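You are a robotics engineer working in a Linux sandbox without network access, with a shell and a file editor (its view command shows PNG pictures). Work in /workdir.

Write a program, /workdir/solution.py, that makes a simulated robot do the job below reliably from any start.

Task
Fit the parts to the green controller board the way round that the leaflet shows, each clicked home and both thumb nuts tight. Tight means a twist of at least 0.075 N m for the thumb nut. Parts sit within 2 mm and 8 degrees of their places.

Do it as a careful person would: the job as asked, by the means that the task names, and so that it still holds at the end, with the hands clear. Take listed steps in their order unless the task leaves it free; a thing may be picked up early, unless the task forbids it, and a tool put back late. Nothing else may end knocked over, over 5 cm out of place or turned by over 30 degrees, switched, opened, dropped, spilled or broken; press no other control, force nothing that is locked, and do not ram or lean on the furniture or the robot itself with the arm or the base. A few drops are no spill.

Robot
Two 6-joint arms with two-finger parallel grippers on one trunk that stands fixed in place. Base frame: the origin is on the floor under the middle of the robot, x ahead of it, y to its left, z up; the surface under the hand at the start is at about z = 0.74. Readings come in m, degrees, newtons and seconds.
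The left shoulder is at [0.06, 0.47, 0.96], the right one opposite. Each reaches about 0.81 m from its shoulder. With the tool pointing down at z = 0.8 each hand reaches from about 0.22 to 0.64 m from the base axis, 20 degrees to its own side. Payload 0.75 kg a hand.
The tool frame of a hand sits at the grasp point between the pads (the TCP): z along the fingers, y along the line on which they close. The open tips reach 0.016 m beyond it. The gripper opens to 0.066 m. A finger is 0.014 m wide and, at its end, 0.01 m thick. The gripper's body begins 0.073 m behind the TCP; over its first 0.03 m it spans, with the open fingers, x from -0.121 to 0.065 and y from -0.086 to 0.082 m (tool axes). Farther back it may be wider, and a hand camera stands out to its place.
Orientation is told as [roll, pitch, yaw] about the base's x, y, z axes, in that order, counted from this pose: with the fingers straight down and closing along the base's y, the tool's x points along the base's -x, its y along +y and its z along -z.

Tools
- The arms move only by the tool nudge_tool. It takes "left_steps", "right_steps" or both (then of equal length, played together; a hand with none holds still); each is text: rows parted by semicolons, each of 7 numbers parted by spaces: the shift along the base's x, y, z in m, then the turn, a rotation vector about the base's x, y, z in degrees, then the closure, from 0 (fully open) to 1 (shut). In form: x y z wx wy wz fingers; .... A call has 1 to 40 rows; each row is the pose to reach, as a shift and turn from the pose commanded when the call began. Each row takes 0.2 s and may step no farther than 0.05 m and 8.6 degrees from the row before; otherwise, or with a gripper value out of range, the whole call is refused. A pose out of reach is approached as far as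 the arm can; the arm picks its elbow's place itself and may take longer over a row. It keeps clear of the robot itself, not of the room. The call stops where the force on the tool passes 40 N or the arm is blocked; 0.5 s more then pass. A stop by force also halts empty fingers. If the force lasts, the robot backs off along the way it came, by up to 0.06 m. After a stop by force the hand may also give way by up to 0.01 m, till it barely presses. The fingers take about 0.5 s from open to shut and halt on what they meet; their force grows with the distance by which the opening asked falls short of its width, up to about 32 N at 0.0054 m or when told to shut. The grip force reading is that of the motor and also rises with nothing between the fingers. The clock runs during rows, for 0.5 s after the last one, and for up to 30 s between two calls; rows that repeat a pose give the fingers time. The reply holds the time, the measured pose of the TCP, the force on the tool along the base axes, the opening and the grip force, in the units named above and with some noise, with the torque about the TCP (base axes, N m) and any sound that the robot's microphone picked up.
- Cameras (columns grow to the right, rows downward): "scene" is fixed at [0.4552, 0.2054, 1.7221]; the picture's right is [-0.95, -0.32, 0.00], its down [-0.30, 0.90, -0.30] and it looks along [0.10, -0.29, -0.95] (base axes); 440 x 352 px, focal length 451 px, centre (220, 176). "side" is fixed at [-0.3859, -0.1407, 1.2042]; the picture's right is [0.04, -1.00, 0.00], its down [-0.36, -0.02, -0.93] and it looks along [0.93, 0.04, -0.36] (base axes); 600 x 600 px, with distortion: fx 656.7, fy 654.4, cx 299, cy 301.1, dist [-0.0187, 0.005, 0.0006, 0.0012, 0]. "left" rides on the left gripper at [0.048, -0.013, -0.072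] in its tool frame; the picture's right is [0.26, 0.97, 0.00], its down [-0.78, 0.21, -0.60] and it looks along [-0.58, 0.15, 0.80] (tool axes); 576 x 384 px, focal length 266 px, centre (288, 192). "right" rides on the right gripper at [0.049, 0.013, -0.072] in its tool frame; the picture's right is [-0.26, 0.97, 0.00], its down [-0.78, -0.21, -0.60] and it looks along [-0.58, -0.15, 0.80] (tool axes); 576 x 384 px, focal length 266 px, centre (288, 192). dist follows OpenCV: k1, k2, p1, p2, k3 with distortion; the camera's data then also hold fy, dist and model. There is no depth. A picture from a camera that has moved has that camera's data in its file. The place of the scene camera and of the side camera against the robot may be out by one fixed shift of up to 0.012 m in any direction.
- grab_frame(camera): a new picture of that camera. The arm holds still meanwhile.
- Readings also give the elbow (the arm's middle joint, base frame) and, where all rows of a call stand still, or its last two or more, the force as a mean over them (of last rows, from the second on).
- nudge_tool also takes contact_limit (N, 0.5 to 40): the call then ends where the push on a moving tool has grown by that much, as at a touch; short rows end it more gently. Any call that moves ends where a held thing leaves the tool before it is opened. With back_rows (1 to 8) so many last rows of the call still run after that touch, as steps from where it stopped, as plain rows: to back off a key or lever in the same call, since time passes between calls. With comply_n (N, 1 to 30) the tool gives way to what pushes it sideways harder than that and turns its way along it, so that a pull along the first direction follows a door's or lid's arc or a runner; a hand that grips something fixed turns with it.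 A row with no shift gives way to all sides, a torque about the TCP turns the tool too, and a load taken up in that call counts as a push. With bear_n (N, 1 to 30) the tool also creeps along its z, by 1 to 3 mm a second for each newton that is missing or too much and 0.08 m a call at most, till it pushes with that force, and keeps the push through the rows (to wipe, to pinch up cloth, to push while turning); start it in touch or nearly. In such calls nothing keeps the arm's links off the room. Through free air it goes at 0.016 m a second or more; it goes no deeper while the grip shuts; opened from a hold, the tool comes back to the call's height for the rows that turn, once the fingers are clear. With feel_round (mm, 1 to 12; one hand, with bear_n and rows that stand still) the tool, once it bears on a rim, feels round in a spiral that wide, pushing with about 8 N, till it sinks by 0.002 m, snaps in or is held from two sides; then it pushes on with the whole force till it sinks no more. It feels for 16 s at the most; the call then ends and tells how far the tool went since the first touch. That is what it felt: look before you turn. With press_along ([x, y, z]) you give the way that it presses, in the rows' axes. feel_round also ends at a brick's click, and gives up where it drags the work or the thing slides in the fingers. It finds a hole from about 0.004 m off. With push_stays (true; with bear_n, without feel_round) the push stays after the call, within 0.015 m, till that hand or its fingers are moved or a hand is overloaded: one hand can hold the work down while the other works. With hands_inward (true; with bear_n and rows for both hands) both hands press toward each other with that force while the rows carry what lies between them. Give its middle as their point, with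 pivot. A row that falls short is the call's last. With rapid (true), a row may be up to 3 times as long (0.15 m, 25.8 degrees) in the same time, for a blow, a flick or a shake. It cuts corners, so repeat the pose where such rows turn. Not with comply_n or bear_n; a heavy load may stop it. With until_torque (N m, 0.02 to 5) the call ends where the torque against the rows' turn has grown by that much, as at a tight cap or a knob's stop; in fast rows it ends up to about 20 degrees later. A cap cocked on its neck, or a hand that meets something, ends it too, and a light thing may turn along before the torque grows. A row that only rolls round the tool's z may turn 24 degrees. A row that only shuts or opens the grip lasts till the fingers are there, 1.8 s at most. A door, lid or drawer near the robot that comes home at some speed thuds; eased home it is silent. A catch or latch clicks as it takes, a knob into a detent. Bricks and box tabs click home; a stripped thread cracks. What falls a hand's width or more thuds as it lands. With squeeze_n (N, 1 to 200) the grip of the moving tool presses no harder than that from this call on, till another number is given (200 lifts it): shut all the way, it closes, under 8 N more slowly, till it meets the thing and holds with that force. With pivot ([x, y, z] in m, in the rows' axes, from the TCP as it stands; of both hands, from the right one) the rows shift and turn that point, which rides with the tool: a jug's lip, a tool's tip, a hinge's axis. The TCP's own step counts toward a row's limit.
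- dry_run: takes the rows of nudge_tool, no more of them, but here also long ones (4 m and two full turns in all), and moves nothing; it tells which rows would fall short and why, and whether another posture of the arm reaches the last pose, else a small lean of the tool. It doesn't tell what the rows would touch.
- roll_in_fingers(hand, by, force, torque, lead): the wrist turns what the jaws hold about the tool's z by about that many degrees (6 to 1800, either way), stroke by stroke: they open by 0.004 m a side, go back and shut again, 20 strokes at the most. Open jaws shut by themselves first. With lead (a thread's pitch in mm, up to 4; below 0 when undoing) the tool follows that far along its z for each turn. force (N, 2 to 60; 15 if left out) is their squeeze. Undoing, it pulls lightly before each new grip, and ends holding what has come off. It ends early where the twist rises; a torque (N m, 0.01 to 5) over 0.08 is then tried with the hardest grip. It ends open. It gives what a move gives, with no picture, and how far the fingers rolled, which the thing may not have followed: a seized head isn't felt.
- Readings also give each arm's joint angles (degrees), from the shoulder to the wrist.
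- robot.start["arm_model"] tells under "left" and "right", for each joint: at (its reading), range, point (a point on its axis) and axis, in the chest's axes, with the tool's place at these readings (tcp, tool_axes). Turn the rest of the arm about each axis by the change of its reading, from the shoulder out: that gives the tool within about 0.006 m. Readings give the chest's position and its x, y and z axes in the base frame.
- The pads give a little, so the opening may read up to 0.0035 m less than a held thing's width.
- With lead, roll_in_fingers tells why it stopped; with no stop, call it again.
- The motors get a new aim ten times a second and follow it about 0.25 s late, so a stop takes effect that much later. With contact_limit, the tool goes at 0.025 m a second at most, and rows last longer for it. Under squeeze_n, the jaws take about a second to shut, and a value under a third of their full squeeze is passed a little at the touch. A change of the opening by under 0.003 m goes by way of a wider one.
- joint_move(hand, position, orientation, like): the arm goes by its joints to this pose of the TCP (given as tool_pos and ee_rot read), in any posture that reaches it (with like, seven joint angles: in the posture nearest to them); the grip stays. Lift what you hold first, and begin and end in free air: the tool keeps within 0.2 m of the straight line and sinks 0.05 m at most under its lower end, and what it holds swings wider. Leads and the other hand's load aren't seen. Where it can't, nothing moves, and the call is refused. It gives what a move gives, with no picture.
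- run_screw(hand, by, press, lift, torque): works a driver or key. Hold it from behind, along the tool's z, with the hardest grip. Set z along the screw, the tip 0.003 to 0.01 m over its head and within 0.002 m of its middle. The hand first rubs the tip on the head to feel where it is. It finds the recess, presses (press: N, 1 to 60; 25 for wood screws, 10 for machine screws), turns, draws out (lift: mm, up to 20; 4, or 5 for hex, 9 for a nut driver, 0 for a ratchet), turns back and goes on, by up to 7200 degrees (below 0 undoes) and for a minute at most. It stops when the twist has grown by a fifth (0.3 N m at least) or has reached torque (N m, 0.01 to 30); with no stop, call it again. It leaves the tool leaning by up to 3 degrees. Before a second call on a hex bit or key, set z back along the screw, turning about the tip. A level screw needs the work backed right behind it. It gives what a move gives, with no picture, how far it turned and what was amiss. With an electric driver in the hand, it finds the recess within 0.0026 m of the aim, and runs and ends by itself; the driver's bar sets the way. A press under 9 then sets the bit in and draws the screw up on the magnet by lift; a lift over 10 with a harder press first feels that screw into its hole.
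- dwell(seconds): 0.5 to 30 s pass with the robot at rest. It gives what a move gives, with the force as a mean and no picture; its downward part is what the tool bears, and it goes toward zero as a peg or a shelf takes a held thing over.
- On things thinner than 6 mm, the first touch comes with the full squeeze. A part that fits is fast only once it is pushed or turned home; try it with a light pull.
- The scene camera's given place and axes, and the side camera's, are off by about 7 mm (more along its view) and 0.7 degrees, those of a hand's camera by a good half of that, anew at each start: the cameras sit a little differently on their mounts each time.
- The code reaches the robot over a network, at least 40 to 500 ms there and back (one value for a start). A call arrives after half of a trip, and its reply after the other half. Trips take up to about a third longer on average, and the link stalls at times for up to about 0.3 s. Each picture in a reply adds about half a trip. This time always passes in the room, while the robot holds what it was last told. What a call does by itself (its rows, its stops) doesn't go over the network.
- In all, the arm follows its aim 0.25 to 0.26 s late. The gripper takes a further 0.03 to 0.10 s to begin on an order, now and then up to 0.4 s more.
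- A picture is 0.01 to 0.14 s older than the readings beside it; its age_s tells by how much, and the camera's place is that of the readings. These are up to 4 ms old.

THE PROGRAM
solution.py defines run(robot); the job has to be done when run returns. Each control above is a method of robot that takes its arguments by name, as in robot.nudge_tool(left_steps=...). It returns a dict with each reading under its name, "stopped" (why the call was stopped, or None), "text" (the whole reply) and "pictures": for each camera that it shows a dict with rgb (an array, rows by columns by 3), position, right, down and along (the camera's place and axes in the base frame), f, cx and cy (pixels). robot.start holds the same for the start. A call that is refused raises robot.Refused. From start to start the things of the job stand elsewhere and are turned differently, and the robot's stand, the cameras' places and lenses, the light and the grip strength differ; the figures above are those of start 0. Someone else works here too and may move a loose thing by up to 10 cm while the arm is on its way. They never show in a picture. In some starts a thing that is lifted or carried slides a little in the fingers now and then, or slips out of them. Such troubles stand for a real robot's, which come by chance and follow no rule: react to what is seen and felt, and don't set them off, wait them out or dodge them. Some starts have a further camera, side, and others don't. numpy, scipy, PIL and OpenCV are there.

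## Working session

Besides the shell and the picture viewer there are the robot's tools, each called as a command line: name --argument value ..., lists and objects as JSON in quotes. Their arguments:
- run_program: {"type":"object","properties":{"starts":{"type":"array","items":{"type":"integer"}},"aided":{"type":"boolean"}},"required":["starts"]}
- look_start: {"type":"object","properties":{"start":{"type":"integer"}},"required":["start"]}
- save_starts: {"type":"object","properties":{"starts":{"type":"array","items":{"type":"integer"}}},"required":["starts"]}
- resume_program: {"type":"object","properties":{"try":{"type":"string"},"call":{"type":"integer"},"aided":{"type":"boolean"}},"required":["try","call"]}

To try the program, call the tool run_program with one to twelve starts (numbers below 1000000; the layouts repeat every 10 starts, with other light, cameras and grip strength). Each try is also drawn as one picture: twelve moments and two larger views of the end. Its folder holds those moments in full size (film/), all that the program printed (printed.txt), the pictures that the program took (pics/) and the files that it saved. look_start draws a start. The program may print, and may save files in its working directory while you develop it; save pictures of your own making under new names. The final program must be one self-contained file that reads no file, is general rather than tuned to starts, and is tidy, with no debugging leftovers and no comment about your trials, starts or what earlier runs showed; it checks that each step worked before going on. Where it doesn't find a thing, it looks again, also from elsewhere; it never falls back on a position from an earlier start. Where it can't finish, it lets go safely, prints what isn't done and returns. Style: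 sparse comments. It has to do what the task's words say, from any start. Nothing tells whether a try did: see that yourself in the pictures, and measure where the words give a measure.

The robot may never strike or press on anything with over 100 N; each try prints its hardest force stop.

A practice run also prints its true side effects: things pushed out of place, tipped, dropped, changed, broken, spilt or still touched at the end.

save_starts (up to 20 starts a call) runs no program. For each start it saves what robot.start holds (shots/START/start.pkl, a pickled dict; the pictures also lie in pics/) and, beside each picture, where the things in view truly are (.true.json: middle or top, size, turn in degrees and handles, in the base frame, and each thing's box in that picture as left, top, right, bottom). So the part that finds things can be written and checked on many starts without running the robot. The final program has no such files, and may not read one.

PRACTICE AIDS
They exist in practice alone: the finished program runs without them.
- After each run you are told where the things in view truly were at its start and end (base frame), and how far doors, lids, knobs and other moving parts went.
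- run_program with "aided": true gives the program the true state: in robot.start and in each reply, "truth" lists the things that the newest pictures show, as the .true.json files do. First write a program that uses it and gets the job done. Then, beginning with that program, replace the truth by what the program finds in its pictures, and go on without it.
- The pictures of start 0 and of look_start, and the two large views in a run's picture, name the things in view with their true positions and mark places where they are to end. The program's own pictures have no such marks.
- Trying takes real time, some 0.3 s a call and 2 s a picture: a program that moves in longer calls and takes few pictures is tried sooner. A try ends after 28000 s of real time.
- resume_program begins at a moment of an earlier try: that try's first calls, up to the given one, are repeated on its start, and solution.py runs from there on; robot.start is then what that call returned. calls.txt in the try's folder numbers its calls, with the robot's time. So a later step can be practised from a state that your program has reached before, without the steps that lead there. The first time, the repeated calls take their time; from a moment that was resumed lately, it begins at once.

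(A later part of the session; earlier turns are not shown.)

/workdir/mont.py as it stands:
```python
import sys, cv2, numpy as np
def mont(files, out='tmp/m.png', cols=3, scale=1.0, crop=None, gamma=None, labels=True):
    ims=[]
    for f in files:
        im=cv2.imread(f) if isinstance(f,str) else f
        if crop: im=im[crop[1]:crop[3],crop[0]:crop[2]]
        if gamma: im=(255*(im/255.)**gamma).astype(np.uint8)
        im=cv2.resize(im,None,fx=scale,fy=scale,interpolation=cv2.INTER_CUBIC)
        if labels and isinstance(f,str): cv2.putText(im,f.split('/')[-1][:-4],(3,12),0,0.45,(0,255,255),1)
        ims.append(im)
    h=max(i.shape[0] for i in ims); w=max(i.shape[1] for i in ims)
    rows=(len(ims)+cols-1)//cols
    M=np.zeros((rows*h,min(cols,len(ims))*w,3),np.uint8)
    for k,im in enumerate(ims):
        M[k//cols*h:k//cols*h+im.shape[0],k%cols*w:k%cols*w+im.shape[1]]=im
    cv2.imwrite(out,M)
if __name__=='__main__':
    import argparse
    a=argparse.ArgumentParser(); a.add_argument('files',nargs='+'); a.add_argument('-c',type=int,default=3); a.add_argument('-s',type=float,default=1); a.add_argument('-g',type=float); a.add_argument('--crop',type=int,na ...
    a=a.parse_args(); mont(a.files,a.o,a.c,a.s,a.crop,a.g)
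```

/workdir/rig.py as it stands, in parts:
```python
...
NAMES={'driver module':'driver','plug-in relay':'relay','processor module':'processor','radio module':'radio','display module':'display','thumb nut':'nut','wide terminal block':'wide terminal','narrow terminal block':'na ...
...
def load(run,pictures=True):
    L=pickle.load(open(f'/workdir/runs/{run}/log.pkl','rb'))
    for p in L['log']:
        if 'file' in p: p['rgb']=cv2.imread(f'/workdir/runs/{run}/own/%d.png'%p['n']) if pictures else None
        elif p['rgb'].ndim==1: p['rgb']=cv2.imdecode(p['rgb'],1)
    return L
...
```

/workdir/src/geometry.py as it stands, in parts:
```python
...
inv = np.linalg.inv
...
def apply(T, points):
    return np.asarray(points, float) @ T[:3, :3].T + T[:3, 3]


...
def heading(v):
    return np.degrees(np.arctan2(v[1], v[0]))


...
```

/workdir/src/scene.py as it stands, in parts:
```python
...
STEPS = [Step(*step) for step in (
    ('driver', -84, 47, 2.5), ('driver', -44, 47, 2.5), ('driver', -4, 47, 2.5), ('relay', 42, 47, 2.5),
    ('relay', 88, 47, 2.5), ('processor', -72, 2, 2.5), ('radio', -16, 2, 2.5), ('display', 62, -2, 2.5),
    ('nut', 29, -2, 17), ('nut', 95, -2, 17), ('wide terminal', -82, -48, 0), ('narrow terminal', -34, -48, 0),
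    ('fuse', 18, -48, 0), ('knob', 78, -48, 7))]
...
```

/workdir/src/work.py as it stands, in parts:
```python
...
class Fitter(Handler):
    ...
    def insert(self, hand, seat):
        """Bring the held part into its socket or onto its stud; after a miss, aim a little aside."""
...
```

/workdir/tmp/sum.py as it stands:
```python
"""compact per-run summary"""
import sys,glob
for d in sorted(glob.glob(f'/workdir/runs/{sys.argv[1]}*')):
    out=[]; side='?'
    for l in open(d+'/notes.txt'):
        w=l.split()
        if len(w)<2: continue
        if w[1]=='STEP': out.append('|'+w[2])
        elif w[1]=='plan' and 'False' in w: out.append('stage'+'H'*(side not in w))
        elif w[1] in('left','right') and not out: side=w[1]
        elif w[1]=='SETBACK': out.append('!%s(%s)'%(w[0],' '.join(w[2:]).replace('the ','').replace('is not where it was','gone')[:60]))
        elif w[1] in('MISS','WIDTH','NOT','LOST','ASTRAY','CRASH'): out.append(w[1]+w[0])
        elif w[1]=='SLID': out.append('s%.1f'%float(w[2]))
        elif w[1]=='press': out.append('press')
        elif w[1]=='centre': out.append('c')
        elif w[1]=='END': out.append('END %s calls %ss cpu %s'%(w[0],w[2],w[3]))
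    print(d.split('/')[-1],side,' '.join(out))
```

run_program --starts '[80,81,82,83,84,85,86,87,88,89]' --aided true

```text
start 80: the program ran to its end; ended at 1456 s after 875 calls; force stops 0; side effects: none; picture: runs/032_start80/film.png
truly, at the start (base frame, m): driver module middle [0.571, -0.091, 0.751], turned 170.0 degrees; driver module middle [0.4, -0.215, 0.751], turned 17.0 degrees; driver module middle [0.532, 0.009, 0.751], turned 62.0 degrees; plug-in relay middle [0.337, -0.103, 0.755], turned 34.0 degrees; plug-in relay middle [0.285, -0.196, 0.755], turned -133.0 degrees; processor module middle [0.626, 0.021, 0.747], turned 58.0 degrees; radio module middle [0.453, -0.097, 0.751], turned -53.0 degrees; wide terminal block middle [0.386, -0.139, 0.751], turned -17.0 degrees; narrow terminal block middle [0.412, -0.175, 0.751], turned -173.0 degrees; cartridge fuse middle [0.582, -0.01, 0.751], turned -142.0 degrees; display module middle [0.348, -0.352, 0.748], turned 67.0 degrees; thumb nut middle [0.561, 0.048, 0.746], turned 69.0 degrees; thumb nut middle [0.396, -0.019, 0.746], turned 129.0 degrees; push-on knob middle [0.405, -0.068, 0.748], turned -83.0 degrees; controller leaflet middle [0.743, -0.322, 0.873], turned -151.0 degrees
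truly, at the end (base frame, m): driver module middle [0.577, -0.229, 0.775], turned -135.0 degrees; driver module middle [0.605, -0.201, 0.775], turned -135.0 degrees; driver module middle [0.549, -0.258, 0.775], turned -135.0 degrees; plug-in relay middle [0.484, -0.323, 0.78], turned -135.0 degrees; plug-in relay middle [0.517, -0.29, 0.78], turned -135.0 degrees; processor module middle [0.566, -0.177, 0.771], turned -135.0 degrees; radio module middle [0.526, -0.217, 0.775], turned -135.0 degrees; wide terminal block middle [0.536, -0.134, 0.774], turned -135.0 degrees; narrow terminal block middle [0.502, -0.168, 0.774], turned -135.0 degrees; cartridge fuse middle [0.466, -0.206, 0.774], turned 45.0 degrees; display module middle [0.468, -0.269, 0.773], turned -135.0 degrees; thumb nut middle [0.444, -0.292, 0.781], turned -43.0 degrees; thumb nut middle [0.491, -0.246, 0.781], turned 95.0 degrees; push-on knob middle [0.424, -0.248, 0.778], turned -120.0 degrees
truly, parts that move: brown mailer left lid wing turns from 90 (shut) to 0 (open) degrees: 0 at the start, 0 to 0 on the way, 0 at the end; brown mailer left inner wall turns from 90 (shut) to 0 (open) degrees: -0 at the start, -0 to -0 on the way, -0 at the end; brown mailer lid turns from 90 (shut) to 0 (open) degrees: -0 at the start, -0 to -0 on the way, -0 at the end
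All parts are home and both nuts are tight.

start 81: the program ran to its end; ended at 1269 s after 812 calls; force stops 0; side effects: none; picture: runs/032_start81/film.png
truly, at the start (base frame, m): driver module middle [0.568, 0.033, 0.751], turned -101.0 degrees; driver module middle [0.508, -0.048, 0.751], turned 128.0 degrees; driver module middle [0.486, 0.014, 0.751], turned -145.0 degrees; plug-in relay middle [0.445, -0.166, 0.755], turned 0.0 degrees; plug-in relay middle [0.34, -0.239, 0.755], turned -167.0 degrees; processor module middle [0.408, -0.358, 0.747], turned 107.0 degrees; radio module middle [0.629, -0.066, 0.751], turned -112.0 degrees; wide terminal block middle [0.543, 0.124, 0.751], turned -150.0 degrees; narrow terminal block middle [0.304, -0.37, 0.751], turned -176.0 degrees; cartridge fuse middle [0.291, -0.137, 0.751], turned -82.0 degrees; display module middle [0.395, -0.091, 0.748], turned 142.0 degrees; thumb nut middle [0.466, -0.124, 0.746], turned -97.0 degrees; thumb nut middle [0.534, 0.073, 0.746], turned -177.0 degrees; push-on knob middle [0.324, -0.194, 0.748], turned -116.0 degrees
truly, at the end (base frame, m): driver module middle [0.549, -0.257, 0.775], turned -135.0 degrees; driver module middle [0.577, -0.229, 0.775], turned -135.0 degrees; driver module middle [0.605, -0.201, 0.775], turned -135.0 degrees; plug-in relay middle [0.484, -0.322, 0.78], turned -135.0 degrees; plug-in relay middle [0.516, -0.289, 0.78], turned -135.0 degrees; processor module middle [0.566, -0.176, 0.772], turned -135.0 degrees; radio module middle [0.526, -0.217, 0.776], turned -135.0 degrees; wide terminal block middle [0.536, -0.134, 0.774], turned -135.0 degrees; narrow terminal block middle [0.502, -0.168, 0.774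], turned -136.0 degrees; cartridge fuse middle [0.466, -0.206, 0.774], turned -136.0 degrees; display module middle [0.468, -0.269, 0.773], turned -135.0 degrees; thumb nut middle [0.491, -0.246, 0.781], turned -112.0 degrees; thumb nut middle [0.444, -0.292, 0.781], turned 128.0 degrees; push-on knob middle [0.424, -0.248, 0.778], turned -132.0 degrees; controller leaflet middle [0.597, -0.4, 0.873], turned -133.0 degrees
truly, parts that move: brown mailer left lid wing turns from 90 (shut) to 0 (open) degrees: 0 at the start, 0 to 0 on the way, 0 at the end; brown mailer tuck flap turns from 90 (shut) to 0 (open) degrees: -0 at the start, -0 to -0 on the way, -0 at the end
All parts are home and both nuts are tight.

start 82: the program ran to its end; ended at 1407 s after 895 calls; force stops 0; side effects: none; picture: runs/032_start82/film.png
truly, at the start (base frame, m): driver module middle [0.37, -0.098, 0.751], turned 178.0 degrees; driver module middle [0.674, -0.132, 0.751], turned 91.0 degrees; driver module middle [0.599, -0.089, 0.751], turned -16.0 degrees; plug-in relay middle [0.314, -0.152, 0.755], turned 119.0 degrees; plug-in relay middle [0.284, -0.251, 0.755], turned -22.0 degrees; processor module middle [0.57, 0.089, 0.747], turned -102.0 degrees; radio module middle [0.259, -0.127, 0.751], turned -111.0 degrees; wide terminal block middle [0.321, -0.463, 0.751], turned -18.0 degrees; narrow terminal block middle [0.373, -0.044, 0.751], turned 159.0 degrees; cartridge fuse middle [0.47, 0.037, 0.751], turned 101.0 degrees; display module middle [0.447, -0.1, 0.748], turned 146.0 degrees; thumb nut middle [0.55, -0.036, 0.746], turned 66.0 degrees; thumb nut middle [0.579, 0.008, 0.746], turned -136.0 degrees; push-on knob middle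 [0.372, -0.336, 0.748], turned 85.0 degrees; controller leaflet middle [0.589, -0.477, 0.873], turned -141.0 degrees
truly, at the end (base frame, m): driver module middle [0.605, -0.201, 0.775], turned -135.0 degrees; driver module middle [0.549, -0.257, 0.775], turned -135.0 degrees; driver module middle [0.577, -0.229, 0.775], turned -135.0 degrees; plug-in relay middle [0.484, -0.322, 0.78], turned -135.0 degrees; plug-in relay middle [0.516, -0.29, 0.78], turned -136.0 degrees; processor module middle [0.566, -0.176, 0.772], turned -135.0 degrees; radio module middle [0.526, -0.217, 0.775], turned -135.0 degrees; wide terminal block middle [0.536, -0.134, 0.774], turned -135.0 degrees; narrow terminal block middle [0.502, -0.168, 0.774], turned -135.0 degrees; cartridge fuse middle [0.466, -0.206, 0.773], turned -136.0 degrees; display module middle [0.468, -0.269, 0.773], turned -135.0 degrees; thumb nut middle [0.491, -0.246, 0.781], turned 89.0 degrees; thumb nut middle [0.444, -0.292, 0.781], turned 154.0 degrees; push-on knob middle [0.424, -0.248, 0.778], turned 89.0 degrees; controller leaflet middle [0.589, -0.477, 0.873], turned -141.0 degrees
truly, parts that move: brown mailer left inner wall turns from 90 (shut) to 0 (open) degrees: -0 at the start, -0 to -0 on the way, -0 at the end
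All parts are home and both nuts are tight.

start 83: the program ran to its end; ended at 1707 s after 1100 calls; force stops 0; side effects: none; picture: runs/032_start83/film.png
truly, at the start (base frame, m): driver module middle [0.516, 0.002, 0.751], turned -172.0 degrees; driver module middle [0.365, -0.158, 0.751], turned 116.0 degrees; driver module middle [0.51, 0.122, 0.751], turned -176.0 degrees; plug-in relay middle [0.31, -0.084, 0.755], turned -23.0 degrees; plug-in relay middle [0.193, -0.32, 0.755], turned -32.0 degrees; processor module middle [0.651, -0.075, 0.747], turned 86.0 degrees; radio module middle [0.274, -0.293, 0.751], turned -55.0 degrees; wide terminal block middle [0.345, -0.254, 0.751], turned -11.0 degrees; narrow terminal block middle [0.303, -0.171, 0.751], turned 22.0 degrees; cartridge fuse middle [0.262, -0.16, 0.751], turned 163.0 degrees; display module middle [0.421, -0.071, 0.748], turned -129.0 degrees; thumb nut middle [0.252, -0.26, 0.746], turned -27.0 degrees; thumb nut middle [0.397, -0.027, 0.746], turned -155.0 degrees; push-on knob middle [0.21, -0.13, 0.748], turned -39.0 degrees; controller leaflet middle [0.563, -0.387, 0.873], turned -144.0 degrees; mailer leaflet middle [0.204, -0.809, 0.873], turned -135.0 degrees
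truly, at the end (base frame, m): driver module middle [0.542, -0.194, 0.775], turned -135.0 degrees; driver module middle [0.57, -0.165, 0.775], turned -135.0 degrees; driver module middle [0.514, -0.222, 0.776], turned -135.0 degrees; plug-in relay middle [0.481, -0.254, 0.78], turned -135.0 degrees; plug-in relay middle [0.448, -0.287, 0.78], turned -136.0 degrees; processor module middle [0.531, -0.141, 0.772], turned -135.0 degrees; radio module middle [0.49, -0.182, 0.777], turned -136.0 degrees; wide terminal block middle [0.501, -0.098, 0.774], turned -135.0 degrees; narrow terminal block middle [0.467, -0.132, 0.774], turned -135.0 degrees; cartridge fuse middle [0.431, -0.17, 0.774], turned -135.0 degrees; display module middle [0.432, -0.234, 0.773], turned -135.0 degrees; thumb nut middle [0.409, -0.257, 0.781], turned 20.0 degrees; thumb nut middle [0.456, -0.21, 0.781], turned -170.0 degrees; push-on knob middle [0.389, -0.212, 0.778], turned 7.0 degrees; controller leaflet middle [0.563, -0.387, 0.873], turned -144.0 degrees
All parts are home and both nuts are tight.

start 84: the program ran to its end; ended at 1237 s after 834 calls; force stops 0; side effects: none; picture: runs/032_start84/film.png
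truly, at the start (base frame, m): driver module middle [0.318, 0.096, 0.751], turned -118.0 degrees; driver module middle [0.33, 0.391, 0.751], turned -133.0 degrees; driver module middle [0.319, 0.344, 0.751], turned -28.0 degrees; plug-in relay middle [0.53, -0.057, 0.755], turned 58.0 degrees; plug-in relay middle [0.298, 0.139, 0.755], turned -89.0 degrees; processor module middle [0.509, 0.485, 0.747], turned 77.0 degrees; radio module middle [0.388, 0.323, 0.751], turned -112.0 degrees; wide terminal block middle [0.421, 0.377, 0.751], turned 121.0 degrees; narrow terminal block middle [0.424, 0.449, 0.751], turned 81.0 degrees; cartridge fuse middle [0.406, 0.274, 0.751], turned -26.0 degrees; display module middle [0.382, 0.022, 0.748], turned -146.0 degrees; thumb nut middle [0.368, 0.156, 0.746], turned 97.0 degrees; thumb nut middle [0.361, 0.277, 0.746], turned 177.0 degrees; push-on knob middle [0.395, 0.113, 0.748], turned -9.0 degrees; brown mailer left inner wall middle [0.385, -0.264, 0.741], turned to -0.0 degrees (shut 90.0, open 0.0); brown mailer left wall top middle [0.385, -0.293, 0.741], turned to -0.0 degrees (shut 90.0, open 0.0)
truly, at the end (base frame, m): driver module middle [0.57, 0.246, 0.775], turned -90.0 degrees; driver module middle [0.57, 0.286, 0.775], turned -90.0 degrees; driver module middle [0.57, 0.206, 0.775], turned -90.0 degrees; plug-in relay middle [0.57, 0.114, 0.78], turned -90.0 degrees; plug-in relay middle [0.57, 0.161, 0.78], turned -90.0 degrees; processor module middle [0.525, 0.275, 0.772], turned -90.0 degrees; radio module middle [0.525, 0.218, 0.776], turned -90.0 degrees; wide terminal block middle [0.473, 0.284, 0.774], turned -90.0 degrees; narrow terminal block middle [0.474, 0.236, 0.774], turned -89.0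 degrees; cartridge fuse middle [0.475, 0.185, 0.773], turned 89.0 degrees; display module middle [0.521, 0.141, 0.772], turned -90.0 degrees; thumb nut middle [0.521, 0.108, 0.781], turned 107.0 degrees; thumb nut middle [0.521, 0.174, 0.781], turned -171.0 degrees; push-on knob middle [0.475, 0.125, 0.778], turned -19.0 degrees; brown mailer left front ear middle [0.314, -0.333, 0.741], turned to -0.0 degrees (shut 90.0, open 0.0); brown mailer front wall middle [0.312, -0.428, 0.741], turned to 0.0 degrees (shut 90.0, open 0.0)
truly, parts that move: brown mailer left inner wall turns from 90 (shut) to 0 (open) degrees: -0 at the start, -0 to -0 on the way, -0 at the end; brown mailer left wall top turns from 90 (shut) to 0 (open) degrees: -0 at the start, -0 to -0 on the way, -0 at the end; brown mailer left front ear turns from 90 (shut) to 0 (open) degrees: -0 at the start, -0 to -0 on the way, -0 at the end; brown mailer front wall turns from 90 (shut) to 0 (open) degrees: 0 at the start, 0 to 0 on the way, 0 at the end; brown mailer left outer wall turns from 90 (shut) to 0 (open) degrees: -0 at the start, -0 to -0 on the way, -0 at the end
All parts are home and both nuts are tight.

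start 85: the program ran to its end; ended at 1134 s after 745 calls; force stops 0; side effects: none; picture: runs/032_start85/film.png
truly, at the start (base frame, m): driver module middle [0.383, 0.198, 0.751], turned -159.0 degrees; driver module middle [0.343, 0.503, 0.751], turned -146.0 degrees; driver module middle [0.298, 0.375, 0.751], turned -17.0 degrees; plug-in relay middle [0.444, -0.06, 0.755], turned 179.0 degrees; plug-in relay middle [0.412, -0.003, 0.755], turned 60.0 degrees; processor module middle [0.496, 0.45, 0.747], turned -124.0 degrees; radio module middle [0.385, 0.25, 0.751], turned 174.0 degrees; wide terminal block middle [0.397, 0.504, 0.751], turned -153.0 degrees; narrow terminal block middle [0.383, 0.383, 0.751], turned -75.0 degrees; cartridge fuse middle [0.388, 0.327, 0.751], turned 6.0 degrees; display module middle [0.394, 0.084, 0.748], turned -70.0 degrees; thumb nut middle [0.325, 0.25, 0.746], turned 82.0 degrees; thumb nut middle [0.49, 0.036, 0.746], turned 60.0 degrees; push-on knob middle [0.317, 0.207, 0.748], turned 177.0 degrees; brown mailer left inner wall middle [0.385, -0.264, 0.741], turned to -0.0 degrees (shut 90.0, open 0.0); brown mailer left wall top middle [0.385, -0.293, 0.741], turned to -0.0 degrees (shut 90.0, open 0.0)
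truly, at the end (base frame, m): driver module middle [0.57, 0.286, 0.775], turned -90.0 degrees; driver module middle [0.57, 0.246, 0.775], turned -90.0 degrees; driver module middle [0.57, 0.207, 0.775], turned -90.0 degrees; plug-in relay middle [0.57, 0.16, 0.78], turned -91.0 degrees; plug-in relay middle [0.57, 0.115, 0.78], turned -90.0 degrees; processor module middle [0.525, 0.275, 0.772], turned -90.0 degrees; radio module middle [0.525, 0.219, 0.776], turned -90.0 degrees; wide terminal block middle [0.473, 0.285, 0.774], turned -90.0 degrees; narrow terminal block middle [0.473, 0.237, 0.774], turned -90.0 degrees; cartridge fuse middle [0.475, 0.184, 0.773], turned -91.0 degrees; display module middle [0.521, 0.141, 0.773], turned -90.0 degrees; thumb nut middle [0.521, 0.173, 0.781], turned 91.0 degrees; thumb nut middle [0.521, 0.108, 0.781], turned 32.0 degrees; push-on knob middle [0.475, 0.124, 0.778], turned 166.0 degrees; brown mailer left front ear middle [0.314, -0.333, 0.741], turned to -0.0 degrees (shut 90.0, open 0.0); brown mailer front wall middle [0.312, -0.428, 0.741], turned to 0.0 degrees (shut 90.0, open 0.0)
truly, parts that move: brown mailer left inner wall turns from 90 (shut) to 0 (open) degrees: -0 at the start, -0 to -0 on the way, -0 at the end; brown mailer left wall top turns from 90 (shut) to 0 (open) degrees: -0 at the start, -0 to -0 on the way, -0 at the end; brown mailer left front ear turns from 90 (shut) to 0 (open) degrees: -0 at the start, -0 to -0 on the way, -0 at the end; brown mailer front wall turns from 90 (shut) to 0 (open) degrees: 0 at the start, 0 to 0 on the way, 0 at the end; brown mailer left outer wall turns from 90 (shut) to 0 (open) degrees: -0 at the start, -0 to -0 on the way, -0 at the end
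All parts are home and both nuts are tight.

start 86: the program ran to its end; ended at 2005 s after 1152 calls; force stops 0; side effects: none; picture: runs/032_start86/film.png
truly, at the start (base frame, m): driver module middle [0.492, 0.08, 0.751], turned -92.0 degrees; driver module middle [0.646, 0.133, 0.751], turned 119.0 degrees; driver module middle [0.406, -0.036, 0.751], turned 177.0 degrees; plug-in relay middle [0.317, -0.345, 0.755], turned 60.0 degrees; plug-in relay middle [0.285, -0.152, 0.755], turned 147.0 degrees; processor module middle [0.505, -0.076, 0.747], turned -4.0 degrees; radio module middle [0.45, -0.335, 0.751], turned 116.0 degrees; wide terminal block middle [0.475, -0.029, 0.751], turned -27.0 degrees; narrow terminal block middle [0.462, 0.035, 0.751], turned 157.0 degrees; cartridge fuse middle [0.499, -0.291, 0.751], turned -163.0 degrees; display module middle [0.584, 0.074, 0.748], turned -97.0 degrees; thumb nut middle [0.533, -0.033, 0.746], turned 122.0 degrees; thumb nut middle [0.523, 0.124, 0.746], turned 31.0 degrees; push-on knob middle [0.43, -0.122, 0.748], turned 145.0 degrees; brown mailer left inner wall middle [0.156, -0.388, 0.741], turned to -0.0 degrees (shut 90.0, open 0.0); controller leaflet middle [0.644, -0.352, 0.873], turned -134.0 degrees
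truly, at the end (base frame, m): driver module middle [0.62, -0.187, 0.775], turned -135.0 degrees; driver module middle [0.648, -0.158, 0.775], turned -134.0 degrees; driver module middle [0.676, -0.13, 0.775], turned -135.0 degrees; plug-in relay middle [0.554, -0.251, 0.78], turned -135.0 degrees; plug-in relay middle [0.587, -0.219, 0.78], turned -135.0 degrees; processor module middle [0.637, -0.106, 0.772], turned -135.0 degrees; radio module middle [0.596, -0.146, 0.776], turned -135.0 degrees; wide terminal block middle [0.607, -0.063, 0.774], turned -135.0 degrees; narrow terminal block middle [0.573, -0.097, 0.774], turned -135.0 degrees; cartridge fuse middle [0.537, -0.135, 0.773], turned -135.0 degrees; display module middle [0.539, -0.198, 0.773], turned -135.0 degrees; thumb nut middle [0.562, -0.175, 0.781], turned 143.0 degrees; thumb nut middle [0.515, -0.222, 0.781], turned -47.0 degrees; push-on knob middle [0.495, -0.177, 0.778], turned 130.0 degrees; brown mailer left inner wall middle [0.156, -0.388, 0.741], turned to -0.0 degrees (shut 90.0, open 0.0); brown mailer left back ear middle [0.158, -0.487, 0.741], turned to 0.0 degrees (shut 90.0, open 0.0)
truly, parts that move: brown mailer left inner wall turns from 90 (shut) to 0 (open) degrees: -0 at the start, -0 to -0 on the way, -0 at the end; brown mailer left lid wing turns from 90 (shut) to 0 (open) degrees: 0 at the start, 0 to 0 on the way, 0 at the end; brown mailer left wall top turns from 90 (shut) to 0 (open) degrees: -0 at the start, -0 to -0 on the way, -0 at the end; brown mailer left back ear turns from 90 (shut) to 0 (open) degrees: 0 at the start, 0 to 0 on the way, 0 at the end
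All parts are home and both nuts are tight.

start 87: the program ran to its end; ended at 1205 s after 750 calls; force stops 0; side effects: none; picture: runs/032_start87/film.png
truly, at the start (base frame, m): driver module middle [0.335, 0.35, 0.751], turned -75.0 degrees; driver module middle [0.308, 0.491, 0.751], turned 144.0 degrees; driver module middle [0.306, 0.227, 0.751], turned -170.0 degrees; plug-in relay middle [0.367, 0.165, 0.755], turned -47.0 degrees; plug-in relay middle [0.379, 0.231, 0.755], turned -110.0 degrees; processor module middle [0.441, 0.432, 0.747], turned -24.0 degrees; radio module middle [0.347, 0.286, 0.751], turned -98.0 degrees; wide terminal block middle [0.422, 0.071, 0.751], turned 99.0 degrees; narrow terminal block middle [0.307, 0.186, 0.751], turned 85.0 degrees; cartridge fuse middle [0.363, 0.024, 0.751], turned -94.0 degrees; display module middle [0.531, 0.474, 0.748], turned -57.0 degrees; thumb nut middle [0.372, 0.339, 0.746], turned -3.0 degrees; thumb nut middle [0.467, -0.061, 0.746], turned -40.0 degrees; push-on knob middle [0.308, 0.115, 0.748], turned -8.0 degrees; brown mailer left inner wall middle [0.385, -0.264, 0.741], turned to -0.0 degrees (shut 90.0, open 0.0); brown mailer left wall top middle [0.385, -0.293, 0.741], turned to -0.0 degrees (shut 90.0, open 0.0)
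truly, at the end (base frame, m): driver module middle [0.57, 0.286, 0.776], turned -90.0 degrees; driver module middle [0.57, 0.246, 0.774], turned -90.0 degrees; driver module middle [0.57, 0.206, 0.775], turned -90.0 degrees; plug-in relay middle [0.57, 0.161, 0.78], turned -91.0 degrees; plug-in relay middle [0.57, 0.115, 0.78], turned -90.0 degrees; processor module middle [0.525, 0.276, 0.773], turned -90.0 degrees; radio module middle [0.525, 0.219, 0.776], turned -90.0 degrees; wide terminal block middle [0.473, 0.284, 0.774], turned -90.0 degrees; narrow terminal block middle [0.473, 0.237, 0.774], turned -91.0 degrees; cartridge fuse middle [0.475, 0.184, 0.773], turned -90.0 degrees; display module middle [0.521, 0.141, 0.773], turned -90.0 degrees; thumb nut middle [0.521, 0.173, 0.781], turned -15.0 degrees; thumb nut middle [0.521, 0.108, 0.781], turned -18.0 degrees; push-on knob middle [0.475, 0.124, 0.778], turned 21.0 degrees; brown mailer left front ear middle [0.314, -0.333, 0.741], turned to -0.0 degrees (shut 90.0, open 0.0); brown mailer front wall middle [0.312, -0.428, 0.741], turned to 0.0 degrees (shut 90.0, open 0.0)
truly, parts that move: brown mailer left inner wall turns from 90 (shut) to 0 (open) degrees: -0 at the start, -0 to -0 on the way, -0 at the end; brown mailer left wall top turns from 90 (shut) to 0 (open) degrees: -0 at the start, -0 to -0 on the way, -0 at the end; brown mailer left front ear turns from 90 (shut) to 0 (open) degrees: -0 at the start, -0 to -0 on the way, -0 at the end; brown mailer front wall turns from 90 (shut) to 0 (open) degrees: 0 at the start, 0 to 0 on the way, 0 at the end; brown mailer left outer wall turns from 90 (shut) to 0 (open) degrees: -0 at the start, -0 to -0 on the way, -0 at the end
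All parts are home and both nuts are tight.

start 88: the program ran to its end; ended at 1490 s after 816 calls; force stops 0; side effects: none; picture: runs/032_start88/film.png
truly, at the start (base frame, m): driver module middle [0.608, -0.099, 0.751], turned -154.0 degrees; driver module middle [0.559, -0.029, 0.751], turned -14.0 degrees; driver module middle [0.641, -0.06, 0.751], turned 7.0 degrees; plug-in relay middle [0.405, -0.357, 0.755], turned 133.0 degrees; plug-in relay middle [0.449, -0.08, 0.755], turned -23.0 degrees; processor module middle [0.663, -0.128, 0.747], turned -22.0 degrees; radio module middle [0.523, 0.111, 0.751], turned 130.0 degrees; wide terminal block middle [0.441, 0.006, 0.751], turned 0.0 degrees; narrow terminal block middle [0.575, 0.016, 0.751], turned -25.0 degrees; cartridge fuse middle [0.49, -0.069, 0.751], turned -74.0 degrees; display module middle [0.317, -0.153, 0.748], turned -67.0 degrees; thumb nut middle [0.326, -0.049, 0.746], turned 143.0 degrees; thumb nut middle [0.347, -0.086, 0.746], turned -63.0 degrees; push-on knob middle [0.376, -0.218, 0.748], turned -8.0 degrees; controller leaflet middle [0.593, -0.444, 0.873], turned -151.0 degrees
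truly, at the end (base frame, m): driver module middle [0.606, -0.201, 0.775], turned -135.0 degrees; driver module middle [0.577, -0.229, 0.775], turned -135.0 degrees; driver module middle [0.549, -0.257, 0.774], turned -135.0 degrees; plug-in relay middle [0.484, -0.322, 0.78], turned -135.0 degrees; plug-in relay middle [0.516, -0.29, 0.78], turned -135.0 degrees; processor module middle [0.566, -0.177, 0.772], turned -135.0 degrees; radio module middle [0.526, -0.217, 0.775], turned -135.0 degrees; wide terminal block middle [0.536, -0.134, 0.774], turned -135.0 degrees; narrow terminal block middle [0.502, -0.168, 0.774], turned -135.0 degrees; cartridge fuse middle [0.466, -0.206, 0.773], turned 45.0 degrees; display module middle [0.468, -0.269, 0.773], turned -135.0 degrees; thumb nut middle [0.444, -0.292, 0.781], turned 101.0 degrees; thumb nut middle [0.491, -0.246, 0.781], turned -106.0 degrees; push-on knob middle [0.424, -0.248, 0.778], turned -24.0 degrees; controller leaflet middle [0.593, -0.444, 0.873], turned -151.0 degrees
truly, parts that move: brown mailer left inner wall turns from 90 (shut) to 0 (open) degrees: -0 at the start, -0 to -0 on the way, -0 at the end
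All parts are home and both nuts are tight.

start 89: the program ran to its end; ended at 1377 s after 922 calls; force stops 0; side effects: none; picture: runs/032_start89/film.png
truly, at the start (base frame, m): driver module middle [0.552, 0.095, 0.751], turned 176.0 degrees; driver module middle [0.393, -0.105, 0.751], turned 28.0 degrees; driver module middle [0.407, -0.04, 0.751], turned 172.0 degrees; plug-in relay middle [0.37, -0.263, 0.755], turned -21.0 degrees; plug-in relay middle [0.564, -0.058, 0.755], turned -117.0 degrees; processor module middle [0.613, 0.089, 0.747], turned -128.0 degrees; radio module middle [0.309, -0.073, 0.751], turned 27.0 degrees; wide terminal block middle [0.406, -0.181, 0.751], turned -114.0 degrees; narrow terminal block middle [0.396, 0.018, 0.751], turned -106.0 degrees; cartridge fuse middle [0.324, -0.185, 0.751], turned -41.0 degrees; display module middle [0.513, 0.016, 0.748], turned 132.0 degrees; thumb nut middle [0.452, -0.328, 0.746], turned 53.0 degrees; thumb nut middle [0.44, -0.136, 0.746], turned -133.0 degrees; push-on knob middle [0.352, -0.306, 0.748], turned 166.0 degrees; controller leaflet middle [0.705, -0.347, 0.873], turned -138.0 degrees
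truly, at the end (base frame, m): driver module middle [0.584, -0.222, 0.775], turned -135.0 degrees; driver module middle [0.613, -0.194, 0.774], turned -135.0 degrees; driver module middle [0.641, -0.166, 0.775], turned -135.0 degrees; plug-in relay middle [0.552, -0.254, 0.78], turned -135.0 degrees; plug-in relay middle [0.52, -0.287, 0.78], turned -135.0 degrees; processor module middle [0.602, -0.141, 0.771], turned -135.0 degrees; radio module middle [0.561, -0.181, 0.777], turned -135.0 degrees; wide terminal block middle [0.571, -0.098, 0.774], turned -135.0 degrees; narrow terminal block middle [0.537, -0.132, 0.774], turned -135.0 degrees; cartridge fuse middle [0.502, -0.17, 0.773], turned -135.0 degrees; display module middle [0.503, -0.234, 0.772], turned -134.0 degrees; thumb nut middle [0.48, -0.257, 0.781], turned 60.0 degrees; thumb nut middle [0.526, -0.21, 0.781], turned -148.0 degrees; push-on knob middle [0.459, -0.213, 0.778], turned 171.0 degrees
truly, parts that move: brown mailer left back ear turns from 90 (shut) to 0 (open) degrees: 0 at the start, 0 to 0 on the way, 0 at the end; brown mailer left lid wing turns from 90 (shut) to 0 (open) degrees: 0 at the start, 0 to 0 on the way, 0 at the end
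All parts are home and both nuts are tight.
```

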